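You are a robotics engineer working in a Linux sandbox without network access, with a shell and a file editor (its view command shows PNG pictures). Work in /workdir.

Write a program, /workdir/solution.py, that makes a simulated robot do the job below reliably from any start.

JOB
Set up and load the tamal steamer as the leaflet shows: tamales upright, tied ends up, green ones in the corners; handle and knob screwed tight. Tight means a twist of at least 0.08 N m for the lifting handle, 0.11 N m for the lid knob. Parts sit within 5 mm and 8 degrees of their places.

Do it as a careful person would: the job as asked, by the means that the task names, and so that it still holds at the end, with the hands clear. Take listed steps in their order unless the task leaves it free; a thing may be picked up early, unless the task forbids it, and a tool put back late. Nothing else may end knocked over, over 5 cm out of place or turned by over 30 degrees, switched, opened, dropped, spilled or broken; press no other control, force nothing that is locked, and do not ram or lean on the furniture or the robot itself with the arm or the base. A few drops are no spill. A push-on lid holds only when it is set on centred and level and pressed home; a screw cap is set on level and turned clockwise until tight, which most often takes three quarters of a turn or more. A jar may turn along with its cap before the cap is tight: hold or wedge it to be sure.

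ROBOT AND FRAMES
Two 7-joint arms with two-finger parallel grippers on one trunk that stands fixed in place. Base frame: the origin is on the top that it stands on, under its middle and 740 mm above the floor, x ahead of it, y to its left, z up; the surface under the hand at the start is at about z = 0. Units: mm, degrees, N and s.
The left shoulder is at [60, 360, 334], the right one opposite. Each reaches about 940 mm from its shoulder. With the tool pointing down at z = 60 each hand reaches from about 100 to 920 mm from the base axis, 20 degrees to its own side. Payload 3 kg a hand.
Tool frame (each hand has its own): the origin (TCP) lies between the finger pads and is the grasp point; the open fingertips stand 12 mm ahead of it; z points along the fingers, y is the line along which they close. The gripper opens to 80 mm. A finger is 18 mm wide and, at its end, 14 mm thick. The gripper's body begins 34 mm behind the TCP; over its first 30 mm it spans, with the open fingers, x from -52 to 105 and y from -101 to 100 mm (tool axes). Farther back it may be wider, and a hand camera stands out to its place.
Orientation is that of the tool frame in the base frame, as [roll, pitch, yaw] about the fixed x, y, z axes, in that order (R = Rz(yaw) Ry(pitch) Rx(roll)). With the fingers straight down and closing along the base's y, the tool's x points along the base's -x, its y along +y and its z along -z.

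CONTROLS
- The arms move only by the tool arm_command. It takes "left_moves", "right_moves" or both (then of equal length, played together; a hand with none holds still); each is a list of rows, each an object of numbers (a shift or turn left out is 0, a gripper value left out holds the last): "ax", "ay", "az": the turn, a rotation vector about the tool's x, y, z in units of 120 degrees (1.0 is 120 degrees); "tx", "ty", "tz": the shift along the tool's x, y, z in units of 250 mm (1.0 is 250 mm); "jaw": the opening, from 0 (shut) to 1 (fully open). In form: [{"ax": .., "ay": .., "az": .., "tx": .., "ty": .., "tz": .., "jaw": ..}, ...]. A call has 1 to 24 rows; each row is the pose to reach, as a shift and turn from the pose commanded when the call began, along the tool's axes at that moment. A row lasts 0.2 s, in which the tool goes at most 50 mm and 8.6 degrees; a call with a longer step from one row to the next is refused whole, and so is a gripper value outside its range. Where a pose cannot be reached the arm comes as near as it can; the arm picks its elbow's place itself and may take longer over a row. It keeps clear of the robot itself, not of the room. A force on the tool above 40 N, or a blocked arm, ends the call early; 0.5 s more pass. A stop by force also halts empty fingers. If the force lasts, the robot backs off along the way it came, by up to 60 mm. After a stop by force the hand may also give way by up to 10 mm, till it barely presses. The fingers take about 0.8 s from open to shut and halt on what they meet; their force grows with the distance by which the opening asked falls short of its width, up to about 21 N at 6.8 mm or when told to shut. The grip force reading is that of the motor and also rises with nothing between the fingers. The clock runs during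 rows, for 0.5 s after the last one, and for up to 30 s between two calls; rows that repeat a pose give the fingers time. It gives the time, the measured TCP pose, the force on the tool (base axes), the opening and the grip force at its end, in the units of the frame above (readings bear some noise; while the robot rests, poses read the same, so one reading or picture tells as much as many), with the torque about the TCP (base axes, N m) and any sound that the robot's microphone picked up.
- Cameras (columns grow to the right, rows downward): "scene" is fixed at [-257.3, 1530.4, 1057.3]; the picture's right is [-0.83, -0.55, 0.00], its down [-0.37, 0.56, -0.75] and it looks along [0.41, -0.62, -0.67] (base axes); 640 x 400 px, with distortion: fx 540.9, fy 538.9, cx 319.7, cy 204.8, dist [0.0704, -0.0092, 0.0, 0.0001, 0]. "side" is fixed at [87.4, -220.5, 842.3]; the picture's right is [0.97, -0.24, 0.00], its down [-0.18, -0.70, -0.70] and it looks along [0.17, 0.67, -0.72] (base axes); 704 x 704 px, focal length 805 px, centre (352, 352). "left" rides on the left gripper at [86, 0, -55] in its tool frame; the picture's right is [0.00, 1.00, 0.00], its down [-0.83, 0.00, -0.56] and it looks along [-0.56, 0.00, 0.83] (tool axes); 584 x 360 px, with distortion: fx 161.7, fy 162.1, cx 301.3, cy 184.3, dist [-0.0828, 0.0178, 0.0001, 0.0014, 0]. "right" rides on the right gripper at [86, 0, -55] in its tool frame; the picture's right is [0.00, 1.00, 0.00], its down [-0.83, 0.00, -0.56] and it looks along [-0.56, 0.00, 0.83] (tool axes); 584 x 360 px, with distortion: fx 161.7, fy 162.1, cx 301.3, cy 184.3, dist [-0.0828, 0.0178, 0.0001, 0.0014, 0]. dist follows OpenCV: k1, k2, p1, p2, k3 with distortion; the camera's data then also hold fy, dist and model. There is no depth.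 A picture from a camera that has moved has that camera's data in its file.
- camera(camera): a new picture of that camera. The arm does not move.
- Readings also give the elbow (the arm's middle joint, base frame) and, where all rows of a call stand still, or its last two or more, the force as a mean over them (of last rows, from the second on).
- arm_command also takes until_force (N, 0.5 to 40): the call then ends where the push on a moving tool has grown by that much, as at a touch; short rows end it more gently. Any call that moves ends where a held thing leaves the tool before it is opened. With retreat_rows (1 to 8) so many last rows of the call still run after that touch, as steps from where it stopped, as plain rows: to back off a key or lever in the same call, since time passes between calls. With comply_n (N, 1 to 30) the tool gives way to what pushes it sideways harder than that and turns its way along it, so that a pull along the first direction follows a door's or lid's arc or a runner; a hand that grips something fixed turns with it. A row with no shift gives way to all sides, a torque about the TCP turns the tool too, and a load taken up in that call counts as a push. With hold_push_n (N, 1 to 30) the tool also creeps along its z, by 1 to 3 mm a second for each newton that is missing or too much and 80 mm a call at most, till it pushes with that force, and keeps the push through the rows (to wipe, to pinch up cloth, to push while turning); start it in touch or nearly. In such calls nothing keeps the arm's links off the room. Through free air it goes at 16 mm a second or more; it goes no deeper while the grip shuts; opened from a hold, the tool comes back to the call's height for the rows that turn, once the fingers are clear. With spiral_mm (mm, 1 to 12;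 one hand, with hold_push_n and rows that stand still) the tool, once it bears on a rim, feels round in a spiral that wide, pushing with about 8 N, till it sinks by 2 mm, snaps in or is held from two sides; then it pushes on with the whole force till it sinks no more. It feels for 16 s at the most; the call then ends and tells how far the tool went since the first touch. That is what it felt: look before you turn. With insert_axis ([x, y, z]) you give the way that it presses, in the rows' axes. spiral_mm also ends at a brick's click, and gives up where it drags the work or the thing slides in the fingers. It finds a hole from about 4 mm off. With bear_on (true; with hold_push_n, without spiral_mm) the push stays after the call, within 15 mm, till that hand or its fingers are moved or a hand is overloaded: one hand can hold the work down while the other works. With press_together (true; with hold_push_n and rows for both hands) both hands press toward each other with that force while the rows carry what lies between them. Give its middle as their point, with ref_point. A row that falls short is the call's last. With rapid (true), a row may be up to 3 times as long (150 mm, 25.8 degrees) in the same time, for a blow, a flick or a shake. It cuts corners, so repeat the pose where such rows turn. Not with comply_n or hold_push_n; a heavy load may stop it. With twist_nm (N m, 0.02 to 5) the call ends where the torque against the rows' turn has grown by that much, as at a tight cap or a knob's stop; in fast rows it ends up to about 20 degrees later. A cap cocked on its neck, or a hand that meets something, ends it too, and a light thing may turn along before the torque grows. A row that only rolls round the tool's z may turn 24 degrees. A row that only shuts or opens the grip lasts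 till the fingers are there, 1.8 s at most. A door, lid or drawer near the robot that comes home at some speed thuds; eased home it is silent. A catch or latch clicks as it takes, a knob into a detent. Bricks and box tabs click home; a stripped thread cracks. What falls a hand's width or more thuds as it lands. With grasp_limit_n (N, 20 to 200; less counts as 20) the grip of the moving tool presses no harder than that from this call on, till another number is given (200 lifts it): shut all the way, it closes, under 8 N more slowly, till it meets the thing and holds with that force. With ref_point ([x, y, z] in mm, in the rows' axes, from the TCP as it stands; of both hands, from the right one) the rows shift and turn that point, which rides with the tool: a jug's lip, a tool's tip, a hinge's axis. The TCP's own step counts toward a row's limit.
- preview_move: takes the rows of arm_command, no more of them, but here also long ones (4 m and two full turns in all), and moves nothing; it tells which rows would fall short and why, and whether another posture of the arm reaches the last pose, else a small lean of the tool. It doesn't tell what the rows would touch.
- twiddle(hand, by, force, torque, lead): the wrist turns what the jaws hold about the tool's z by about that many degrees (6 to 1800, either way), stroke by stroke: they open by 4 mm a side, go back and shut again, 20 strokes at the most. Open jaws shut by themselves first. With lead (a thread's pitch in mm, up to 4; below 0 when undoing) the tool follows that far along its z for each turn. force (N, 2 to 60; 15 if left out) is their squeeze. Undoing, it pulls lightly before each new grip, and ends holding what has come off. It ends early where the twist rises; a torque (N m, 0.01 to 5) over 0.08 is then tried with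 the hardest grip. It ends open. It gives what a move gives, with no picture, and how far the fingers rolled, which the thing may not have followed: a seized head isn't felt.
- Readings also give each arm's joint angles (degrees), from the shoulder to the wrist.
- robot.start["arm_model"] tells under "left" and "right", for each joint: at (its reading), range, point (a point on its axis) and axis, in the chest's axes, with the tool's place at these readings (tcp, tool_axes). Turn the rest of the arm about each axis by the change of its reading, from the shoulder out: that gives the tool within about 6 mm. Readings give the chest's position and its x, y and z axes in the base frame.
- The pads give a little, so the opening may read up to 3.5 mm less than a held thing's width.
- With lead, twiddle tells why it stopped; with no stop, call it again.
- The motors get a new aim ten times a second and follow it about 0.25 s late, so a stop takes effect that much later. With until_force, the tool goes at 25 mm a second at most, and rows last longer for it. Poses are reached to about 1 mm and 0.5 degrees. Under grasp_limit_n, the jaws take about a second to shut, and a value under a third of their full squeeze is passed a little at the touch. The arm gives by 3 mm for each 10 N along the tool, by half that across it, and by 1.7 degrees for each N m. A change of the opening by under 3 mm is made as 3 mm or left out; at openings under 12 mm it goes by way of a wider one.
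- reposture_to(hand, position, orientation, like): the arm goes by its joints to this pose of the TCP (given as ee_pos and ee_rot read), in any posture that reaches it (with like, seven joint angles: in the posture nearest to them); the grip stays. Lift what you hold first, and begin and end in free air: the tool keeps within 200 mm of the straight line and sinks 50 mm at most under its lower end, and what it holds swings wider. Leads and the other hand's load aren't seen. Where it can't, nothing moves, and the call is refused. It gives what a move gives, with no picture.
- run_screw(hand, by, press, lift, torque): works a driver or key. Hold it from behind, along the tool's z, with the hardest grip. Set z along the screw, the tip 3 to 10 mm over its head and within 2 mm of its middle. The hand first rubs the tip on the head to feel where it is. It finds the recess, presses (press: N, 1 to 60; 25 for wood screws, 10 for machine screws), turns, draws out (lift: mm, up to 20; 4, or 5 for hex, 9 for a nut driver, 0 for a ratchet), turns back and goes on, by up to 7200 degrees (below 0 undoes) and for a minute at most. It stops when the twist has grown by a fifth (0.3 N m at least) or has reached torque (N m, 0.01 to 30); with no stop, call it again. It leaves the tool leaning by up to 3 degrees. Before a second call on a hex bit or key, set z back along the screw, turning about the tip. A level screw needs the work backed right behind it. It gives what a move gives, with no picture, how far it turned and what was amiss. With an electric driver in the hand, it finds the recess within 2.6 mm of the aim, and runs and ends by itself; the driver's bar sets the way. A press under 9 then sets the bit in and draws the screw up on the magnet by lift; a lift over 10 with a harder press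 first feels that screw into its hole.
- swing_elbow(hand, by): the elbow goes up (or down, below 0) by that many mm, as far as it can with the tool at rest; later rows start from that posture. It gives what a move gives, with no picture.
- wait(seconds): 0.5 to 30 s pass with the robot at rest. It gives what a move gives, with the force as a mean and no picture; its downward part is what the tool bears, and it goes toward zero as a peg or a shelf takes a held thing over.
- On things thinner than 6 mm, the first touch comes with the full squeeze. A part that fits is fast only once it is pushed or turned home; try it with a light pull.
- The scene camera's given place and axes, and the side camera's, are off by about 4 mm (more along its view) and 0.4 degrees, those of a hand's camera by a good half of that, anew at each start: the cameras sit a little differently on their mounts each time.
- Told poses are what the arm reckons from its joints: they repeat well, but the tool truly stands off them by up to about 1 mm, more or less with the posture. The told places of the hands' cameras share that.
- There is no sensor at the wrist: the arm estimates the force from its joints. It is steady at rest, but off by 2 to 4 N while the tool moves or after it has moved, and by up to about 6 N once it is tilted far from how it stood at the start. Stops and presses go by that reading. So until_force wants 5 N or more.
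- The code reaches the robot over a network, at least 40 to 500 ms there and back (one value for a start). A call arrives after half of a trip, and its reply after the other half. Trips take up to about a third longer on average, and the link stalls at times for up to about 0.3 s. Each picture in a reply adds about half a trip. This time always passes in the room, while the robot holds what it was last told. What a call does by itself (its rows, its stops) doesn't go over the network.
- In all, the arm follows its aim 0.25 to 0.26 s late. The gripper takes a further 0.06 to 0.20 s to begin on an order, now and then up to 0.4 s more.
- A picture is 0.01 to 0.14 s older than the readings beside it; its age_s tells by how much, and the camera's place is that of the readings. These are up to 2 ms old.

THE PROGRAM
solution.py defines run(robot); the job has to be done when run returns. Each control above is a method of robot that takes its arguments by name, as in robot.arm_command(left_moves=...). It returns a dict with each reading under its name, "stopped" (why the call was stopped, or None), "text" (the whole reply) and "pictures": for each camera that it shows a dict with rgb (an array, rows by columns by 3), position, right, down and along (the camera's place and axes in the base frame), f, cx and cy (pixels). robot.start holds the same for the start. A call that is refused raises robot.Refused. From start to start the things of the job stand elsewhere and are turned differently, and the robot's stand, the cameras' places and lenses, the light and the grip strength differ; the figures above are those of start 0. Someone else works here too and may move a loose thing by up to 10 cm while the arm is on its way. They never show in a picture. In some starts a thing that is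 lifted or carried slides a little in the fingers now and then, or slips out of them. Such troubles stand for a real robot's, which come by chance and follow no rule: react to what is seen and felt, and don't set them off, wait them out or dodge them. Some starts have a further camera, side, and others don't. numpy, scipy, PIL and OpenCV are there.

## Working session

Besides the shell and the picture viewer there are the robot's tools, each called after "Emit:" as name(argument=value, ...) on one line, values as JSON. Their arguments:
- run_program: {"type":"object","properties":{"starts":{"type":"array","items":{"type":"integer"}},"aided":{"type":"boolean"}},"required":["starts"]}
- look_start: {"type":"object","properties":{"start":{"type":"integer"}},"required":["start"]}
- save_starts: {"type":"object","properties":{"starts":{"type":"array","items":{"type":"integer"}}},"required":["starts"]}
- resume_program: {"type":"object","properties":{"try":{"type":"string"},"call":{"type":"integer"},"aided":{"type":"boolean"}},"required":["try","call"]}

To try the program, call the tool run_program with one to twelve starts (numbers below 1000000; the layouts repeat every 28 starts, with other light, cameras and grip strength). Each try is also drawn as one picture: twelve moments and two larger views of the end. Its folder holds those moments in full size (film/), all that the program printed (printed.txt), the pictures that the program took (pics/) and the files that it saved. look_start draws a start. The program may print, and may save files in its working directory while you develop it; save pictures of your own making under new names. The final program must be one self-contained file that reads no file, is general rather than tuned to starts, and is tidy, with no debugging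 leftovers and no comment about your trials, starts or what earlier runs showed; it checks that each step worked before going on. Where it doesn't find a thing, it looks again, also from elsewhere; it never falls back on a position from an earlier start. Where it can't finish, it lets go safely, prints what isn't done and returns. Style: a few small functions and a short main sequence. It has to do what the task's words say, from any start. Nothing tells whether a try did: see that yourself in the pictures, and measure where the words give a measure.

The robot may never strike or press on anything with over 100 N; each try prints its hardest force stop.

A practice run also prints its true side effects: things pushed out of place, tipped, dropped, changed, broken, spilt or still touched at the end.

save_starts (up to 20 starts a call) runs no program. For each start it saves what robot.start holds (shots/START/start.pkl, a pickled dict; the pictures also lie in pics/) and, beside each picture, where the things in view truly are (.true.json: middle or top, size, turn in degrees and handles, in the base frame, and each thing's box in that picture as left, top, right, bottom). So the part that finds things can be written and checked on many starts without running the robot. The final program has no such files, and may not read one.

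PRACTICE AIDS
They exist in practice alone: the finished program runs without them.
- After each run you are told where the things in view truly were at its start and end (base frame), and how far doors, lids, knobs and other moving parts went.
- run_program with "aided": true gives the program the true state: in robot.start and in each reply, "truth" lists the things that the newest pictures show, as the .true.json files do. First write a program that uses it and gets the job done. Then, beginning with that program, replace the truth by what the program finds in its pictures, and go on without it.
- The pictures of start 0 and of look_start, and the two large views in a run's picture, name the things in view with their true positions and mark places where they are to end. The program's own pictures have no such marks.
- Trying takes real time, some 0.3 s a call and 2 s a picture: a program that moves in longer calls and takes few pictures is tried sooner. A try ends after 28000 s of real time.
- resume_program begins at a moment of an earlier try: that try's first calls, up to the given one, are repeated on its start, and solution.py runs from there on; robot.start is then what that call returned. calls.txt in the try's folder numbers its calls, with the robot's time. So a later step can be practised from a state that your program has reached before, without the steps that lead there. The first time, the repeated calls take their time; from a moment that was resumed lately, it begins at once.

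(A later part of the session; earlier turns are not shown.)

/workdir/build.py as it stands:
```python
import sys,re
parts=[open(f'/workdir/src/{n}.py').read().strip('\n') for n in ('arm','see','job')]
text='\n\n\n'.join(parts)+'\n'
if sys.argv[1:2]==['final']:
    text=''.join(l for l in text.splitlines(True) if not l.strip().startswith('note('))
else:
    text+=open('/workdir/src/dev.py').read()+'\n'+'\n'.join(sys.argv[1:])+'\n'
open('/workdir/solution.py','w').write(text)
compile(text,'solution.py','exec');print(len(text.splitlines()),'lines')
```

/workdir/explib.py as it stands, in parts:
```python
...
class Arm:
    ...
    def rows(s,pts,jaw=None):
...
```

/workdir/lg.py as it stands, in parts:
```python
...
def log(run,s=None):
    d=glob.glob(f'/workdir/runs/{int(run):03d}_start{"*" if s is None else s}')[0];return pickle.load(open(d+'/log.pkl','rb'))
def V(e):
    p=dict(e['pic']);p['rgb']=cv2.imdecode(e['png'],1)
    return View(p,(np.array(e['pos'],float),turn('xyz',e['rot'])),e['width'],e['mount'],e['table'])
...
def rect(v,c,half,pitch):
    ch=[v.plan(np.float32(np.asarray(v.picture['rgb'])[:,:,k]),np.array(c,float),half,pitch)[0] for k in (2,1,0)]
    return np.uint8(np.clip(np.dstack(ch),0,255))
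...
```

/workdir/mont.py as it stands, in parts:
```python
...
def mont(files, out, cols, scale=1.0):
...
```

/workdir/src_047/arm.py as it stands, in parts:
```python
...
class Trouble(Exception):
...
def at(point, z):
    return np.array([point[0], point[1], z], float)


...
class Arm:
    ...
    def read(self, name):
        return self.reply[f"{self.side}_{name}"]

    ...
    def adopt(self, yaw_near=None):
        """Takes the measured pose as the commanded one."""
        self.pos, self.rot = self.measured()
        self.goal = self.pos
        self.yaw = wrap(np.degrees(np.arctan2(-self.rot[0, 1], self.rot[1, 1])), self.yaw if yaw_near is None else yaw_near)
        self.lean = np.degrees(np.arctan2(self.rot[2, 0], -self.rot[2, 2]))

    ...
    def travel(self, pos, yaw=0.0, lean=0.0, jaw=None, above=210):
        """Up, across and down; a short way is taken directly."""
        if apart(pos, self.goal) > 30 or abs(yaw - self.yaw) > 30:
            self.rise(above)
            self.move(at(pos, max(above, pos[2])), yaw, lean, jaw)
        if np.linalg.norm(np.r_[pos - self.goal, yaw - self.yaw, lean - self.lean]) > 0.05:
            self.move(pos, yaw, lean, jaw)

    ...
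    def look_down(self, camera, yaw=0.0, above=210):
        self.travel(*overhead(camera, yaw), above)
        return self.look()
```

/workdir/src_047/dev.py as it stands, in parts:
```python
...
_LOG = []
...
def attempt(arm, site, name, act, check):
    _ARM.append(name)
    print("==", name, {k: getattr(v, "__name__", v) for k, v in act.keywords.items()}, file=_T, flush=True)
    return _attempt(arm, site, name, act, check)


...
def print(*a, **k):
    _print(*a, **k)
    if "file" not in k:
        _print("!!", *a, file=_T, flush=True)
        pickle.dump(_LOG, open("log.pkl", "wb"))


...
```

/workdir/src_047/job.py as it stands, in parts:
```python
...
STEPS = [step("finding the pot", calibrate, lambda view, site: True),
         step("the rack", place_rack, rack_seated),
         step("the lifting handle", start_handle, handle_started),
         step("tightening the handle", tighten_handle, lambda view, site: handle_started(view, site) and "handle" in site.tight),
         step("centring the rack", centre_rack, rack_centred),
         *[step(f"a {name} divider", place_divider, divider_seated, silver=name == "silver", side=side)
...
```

View /workdir/v/a.png

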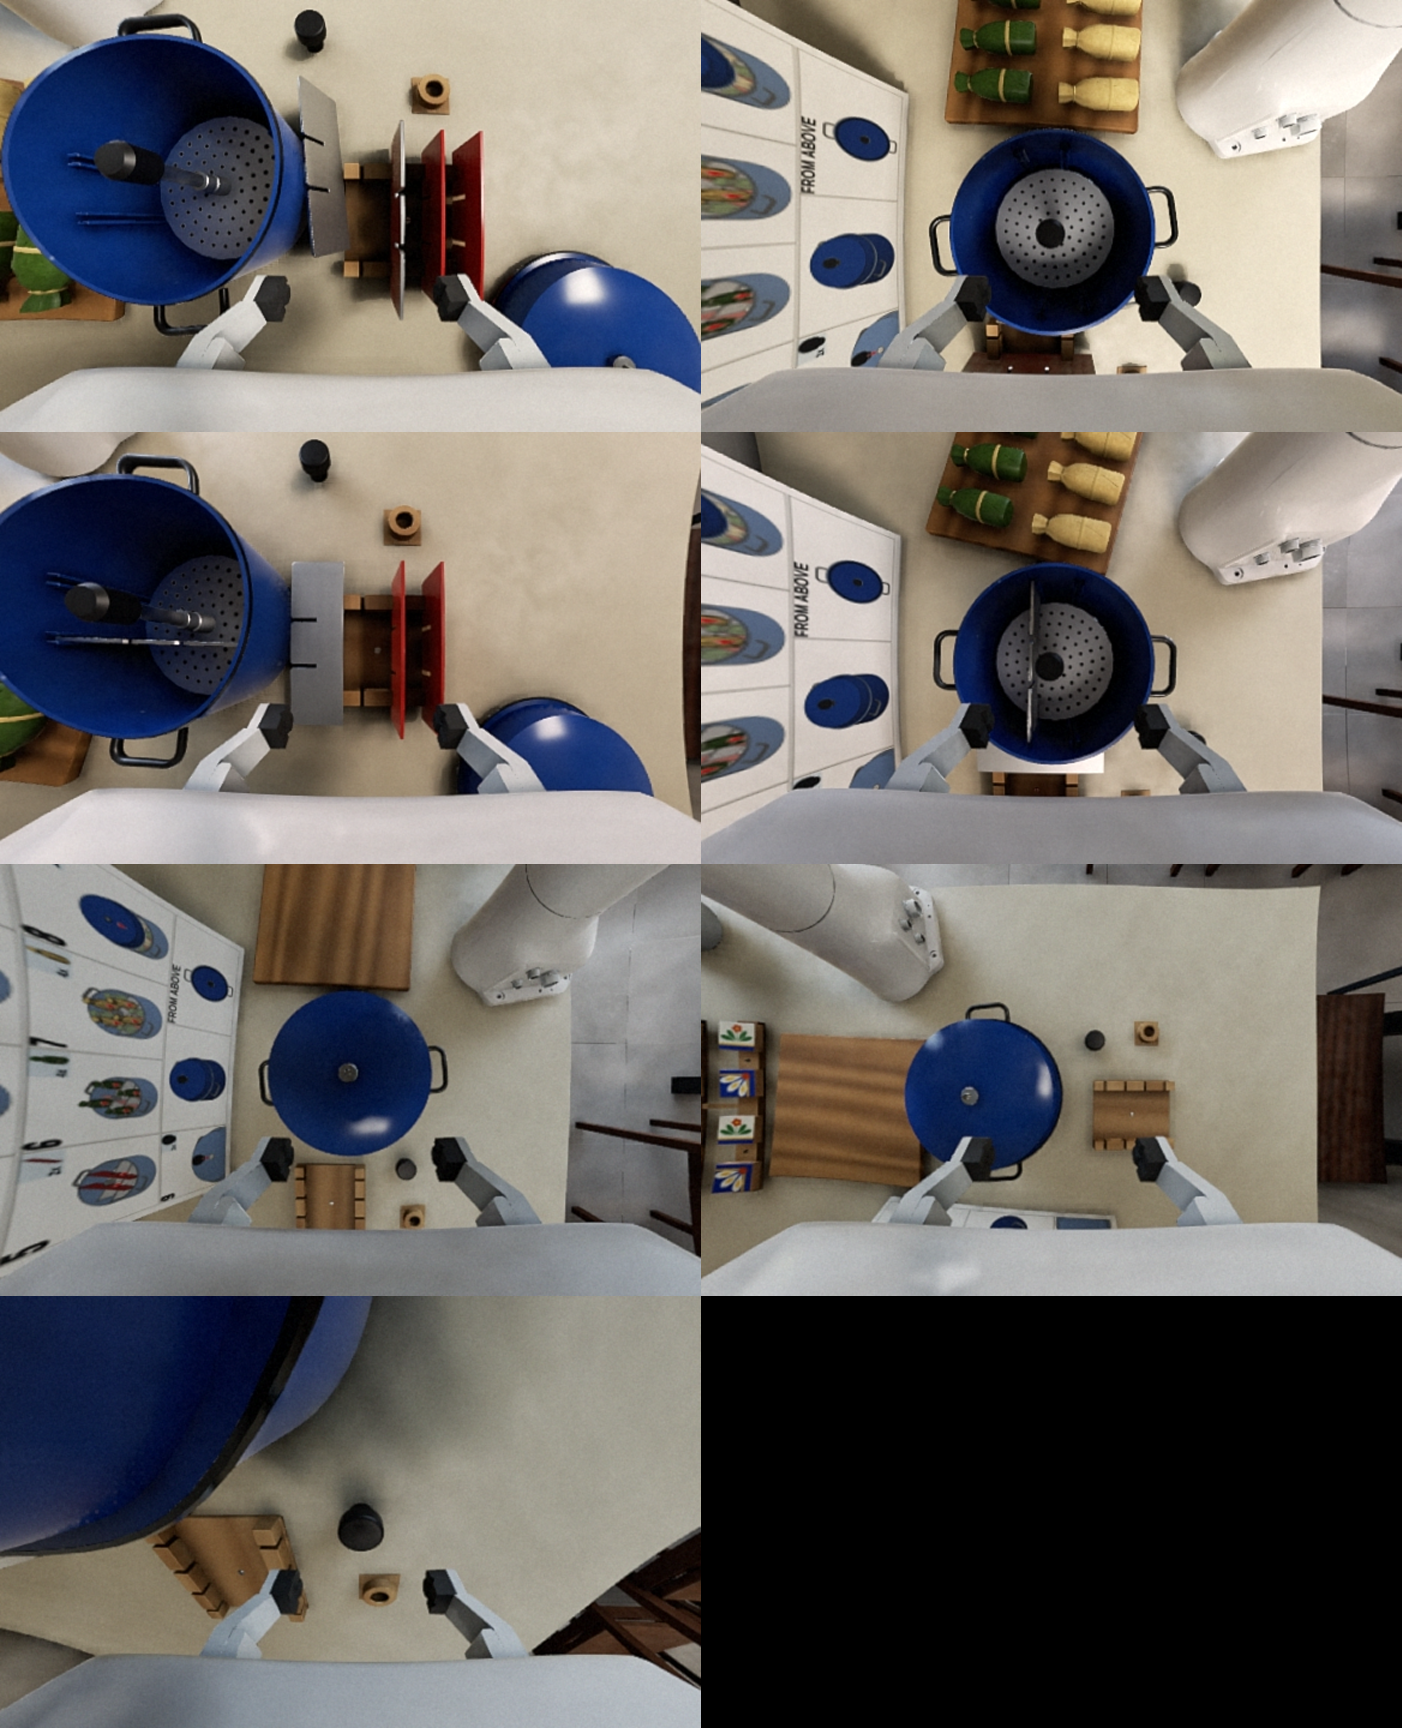

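```bash
cd /workdir && cat > st1.py <<'E'
import glob,re,collections
Z=collections.defaultdict(list);D=[]
for d in sorted(glob.glob('runs/0[34]*_start*')):
    try: L=open(d+'/trace.txt').read().split('\n')
    except: continue
    step=''
    for i,l in enumerate(L):
        if l.startswith('=='): step=re.sub(r' \{.*','',l[3:])
        if 'jaws<release' in l and 'lower<seat' in L[i-1]:
            Z[step].append(float(L[i-1].split()[4].split(',')[2]))
        if 'left the tool' in l and not l.startswith('!!'):
            w=l.split();D.append((step,d[5:],w[2],w[3],w[4],re.search(r'row \d+',l).group()))
for k,v in Z.items(): print(k,len(v),sorted(collections.Counter(round(z) for z in v).items()))
for d in sorted(D): print(*d)
E
python3 st1.py
```

```text
the rack 32 [(66, 27), (67, 4), (71, 1)]
a silver divider 57 [(84, 35), (85, 20), (86, 2)]
a red divider 55 [(84, 32), (85, 23)]
a green tamal 109 [(31, 2), (32, 3), (115, 9), (116, 86), (117, 8), (118, 1)]
a corn tamal 109 [(29, 1), (30, 5), (115, 11), (116, 87), (117, 3), (118, 1), (120, 1)]
the lid 24 [(161, 12), (162, 10), (163, 2)]
the knob 14 [(24, 12), (25, 1), (26, 1)]
 035_start0 _run<<module> n11 421.4,226.5,31.0 row 1
 042_start1 drop<_run n2 375.7,734.1,145.7 row 2
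 042_start12 drop<_run n2 376.3,801.9,129.5 row 2
a corn tamal 045_start27 stand_up<take_upright_tamal n6 249.5,246.4,88.0 row 4
a corn tamal 046_start68 stand_up<take_upright_tamal n6 293.8,243.1,95.2 row 5
a corn tamal 048_start81 stand_up<take_upright_tamal n11 362.0,201.0,117.7 row 5
a corn tamal 048_start81 stand_up<take_upright_tamal n6 244.3,226.7,88.1 row 4
a corn tamal 048_start82 stand_up<take_upright_tamal n13 466.6,124.5,118.2 row 10
a green tamal 043_start27 stand_up<take_upright_tamal n6 375.9,169.2,86.7 row 4
a green tamal 045_start8 stand_up<take_upright_tamal n6 414.6,325.4,87.3 row 4
a green tamal 045_start8 stand_up<take_upright_tamal n6 460.8,164.9,112.1 row 6
a green tamal 048_start81 stand_up<take_upright_tamal n6 399.7,337.4,102.4 row 5
a green tamal 048_start81 stand_up<take_upright_tamal n6 410.9,338.3,118.0 row 6
a red divider 045_start21 travel<seat n7 333.3,591.8,209.8 row 7
a red divider 046_start65 travel<seat n4 376.1,800.3,159.3 row 3
a silver divider 040_start1 travel<seat n4 376.7,734.3,195.1 row 4
a silver divider 046_start59 travel<seat n4 377.3,733.5,168.2 row 3
a silver divider 048_start74 travel<seat n14 366.4,681.6,210.2 row 3
a silver divider 048_start79 travel<seat n12 347.8,691.2,210.6 row 4
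the lid 046_start59 travel<seat n10 401.1,737.7,209.0 row 6
the rack 040_start0 travel<seat n4 179.1,943.5,205.6 row 4
the rack 040_start1 travel<seat n11 337.6,556.3,209.8 row 11
the rack 040_start1 travel<seat n4 153.8,919.3,209.7 row 4
the rack 043_start27 travel<seat n4 280.3,957.0,210.5 row 4
the rack 045_start0 travel<seat n4 178.7,943.5,166.1 row 3
the rack 045_start21 travel<seat n4 330.2,965.1,166.6 row 3
the rack 048_start74 travel<seat n4 136.7,913.9,209.7 row 4
```

```bash
cd /workdir && python3 -c "
from lg import *
import glob,json
seen={}
for e in log(48,79)+log(48,75):
    for t in e['truth'] or []:
        seen.setdefault(t['name'],t)
for k,t in seen.items(): print(t)
N=log(48,75);v=V(N[120])
a=rect(v,(340,800,22),110,0.3);b=rect(V(N[121]),(260,800,22),130,0.36)
print(v.place,V(N[121]).place)
mont([a,b],'v/a.png',2)
"; cat lay.py | head -30; cat kin.py | head -60
```

```text
{'name': 'tamal steamer pot', 'centre': [311.0, 566.0, 49.0], 'size': [189.0, 247.0, 98.0], 'yaw': -92.0, 'tilt': 0, 'foot_top_z': [0.0, 98.0]}
{'name': 'steaming rack', 'centre': [264.0, 927.0, 25.0], 'size': [153.0, 149.0, 50.0], 'yaw': -93.0, 'tilt': 0, 'foot_top_z': [0.0, 50.0]}
{'name': 'silver divider', 'centre': [340.0, 734.0, 33.0], 'size': [169.0, 3.0, 54.0], 'yaw': 0.0, 'tilt': 0, 'foot_top_z': [6.0, 60.0]}
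{'name': 'red divider', 'centre': [340.0, 802.0, 33.0], 'size': [152.0, 3.0, 54.0], 'yaw': 0.0, 'tilt': 0, 'foot_top_z': [6.0, 60.0]}
{'name': 'banana-leaf tamal', 'centre': [421.0, 356.0, 28.0], 'size': [36.0, 29.0, 98.0], 'yaw': -108.0, 'tilt': 90, 'foot_top_z': [14.0, 43.0]}
{'name': 'corn-husk tamal', 'centre': [292.0, 397.0, 28.0], 'size': [36.0, 29.0, 98.0], 'yaw': -102.0, 'tilt': 90, 'foot_top_z': [14.0, 43.0]}
{'name': 'domed steamer lid', 'centre': [490.0, 939.0, 34.0], 'size': [192.0, 192.0, 68.0], 'yaw': -79.0, 'tilt': 0, 'foot_top_z': [0.0, 68.0]}
{'name': 'lifting handle', 'centre': [195.0, 780.0, 39.0], 'size': [24.0, 23.0, 74.0], 'yaw': -90.0, 'tilt': 0, 'foot_top_z': [2.0, 76.0]}
[292.56 675.71 344.4 ] [213.84 644.63 135.37]
import json,glob,numpy as np
def layout(s):
    L={}
    for f in glob.glob(f'/workdir/shots/{s}/pics/*.true.json'):
        d=json.load(open(f));d=d if isinstance(d,list) else d.get('things',d)
        for t in d: L[(t['name'],tuple(t['centre']))]=t
    return list(L.values())
def named(L,n): return sorted([t for t in L if n in t['name']],key=lambda t:t['centre'][1])
import numpy as np,pickle
from scipy.spatial.transform import Rotation as Rot
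from scipy.optimize import least_squares
S=pickle.load(open('/workdir/shots/0/start.pkl','rb'))
def fk(q,h='left',all=False):
    m=S['arm_model'][h];R=np.eye(3);t=np.zeros(3);pts=[];axs=[]
    for k in range(7):
        p=np.array(m['point'][k]);a=np.array(m['axis'][k])
        pts.append(R@p+t+[0,0,334]);axs.append(R@a)
        Q=Rot.from_rotvec(a/np.linalg.norm(a)*np.radians(q[k]-m['at'][k])).as_matrix()
        t=t+R@(p-Q@p);R=R@Q
    P=R@np.array(m['tcp'])+t+[0,0,334];O=R@np.array(m['tool_axes']).T
    return (P,O,np.array(pts),np.array(axs)) if all else (P,O)
def ik(p,R,q0,h='left',w=0.02):
    rg=np.array(S['arm_model'][h]['range']);q0=np.clip(q0,rg[:,0]+1,rg[:,1]-1)
    def f(q):
        P,O=fk(q,h)
        return np.r_[P-p,Rot.from_matrix(O@R.T).as_rotvec()*300,(q-q0)*w]
    r=least_squares(f,q0,bounds=(rg[:,0],rg[:,1]))
    return r.x,np.linalg.norm(r.fun[:6])
```

View /workdir/v/a.png

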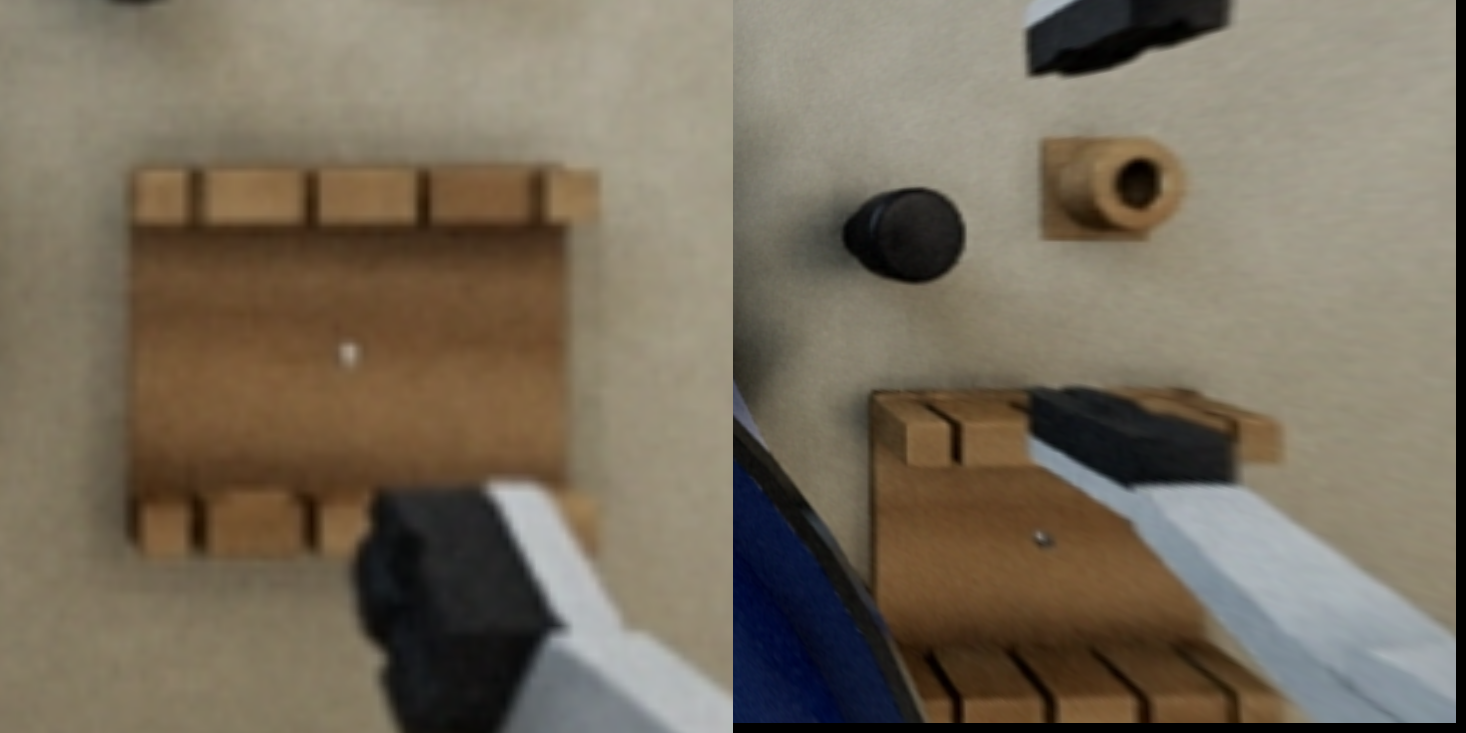

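View /workdir/start0/pics/000_scene.png

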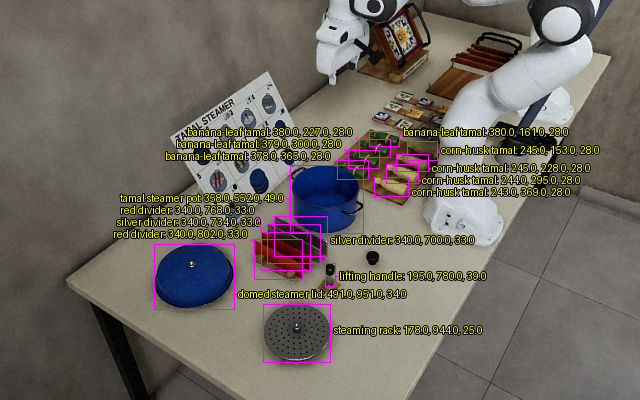

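```bash
cd /workdir && cat > exp/e15.py <<'E'
def _run(robot):
    arm = Arm(robot, "left"); Arm(robot, "right").travel(np.array([420.0, -360.0, 380.0]), above=380)
    site = SimpleNamespace(pot=None, stand=None, spot=None, lid=None, tight=set())
    rng = np.random.default_rng(int(abs(robot.start["pictures"]["scene"]["position"][0]) * 100))
    for d in STEPS[:3]:
        attempt(arm, site, *d)
    drops = [(0, 2), (1, 2), (2, 3), (1, 3)][rng.integers(4)]
    for k, d in enumerate(STEPS[5:9]):
        if k not in drops:
            attempt(arm, site, *d); continue
        plain, f = Arm.send, rng.uniform(0, 0.9)
        def send(self, rows, **o):
            if self.taken_at and self.goal[2] > 200:
                rows[int(f * len(rows))]["jaw"] = 0.15
                plain(self, rows, **o); self.adopt(); self.taken_at = None
                raise Trouble("let go")
            return plain(self, rows, **o)
        Arm.send = send
        try:
            d[1](arm, site)
        except Trouble as t:
            pass
        Arm.send = plain
        robot.wait(seconds=1)
        g = (site.pot[:3] + site.stand[:3]) / 2
        for off in [(0, 0), (-110, 30), (0, 110), (110, 30), (60, -110), (-60, -110)]:
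            arm.look_down(at(g[:2] + off, 290), 0, above=190); _LOG[-1].update(tag=f"drop {k} {f:.2f}", site=dict(vars(site)))
        if k == drops[1]: break
E
python3 build.py "$(cat exp/e15.py)"
```

```text
1158 lines
```

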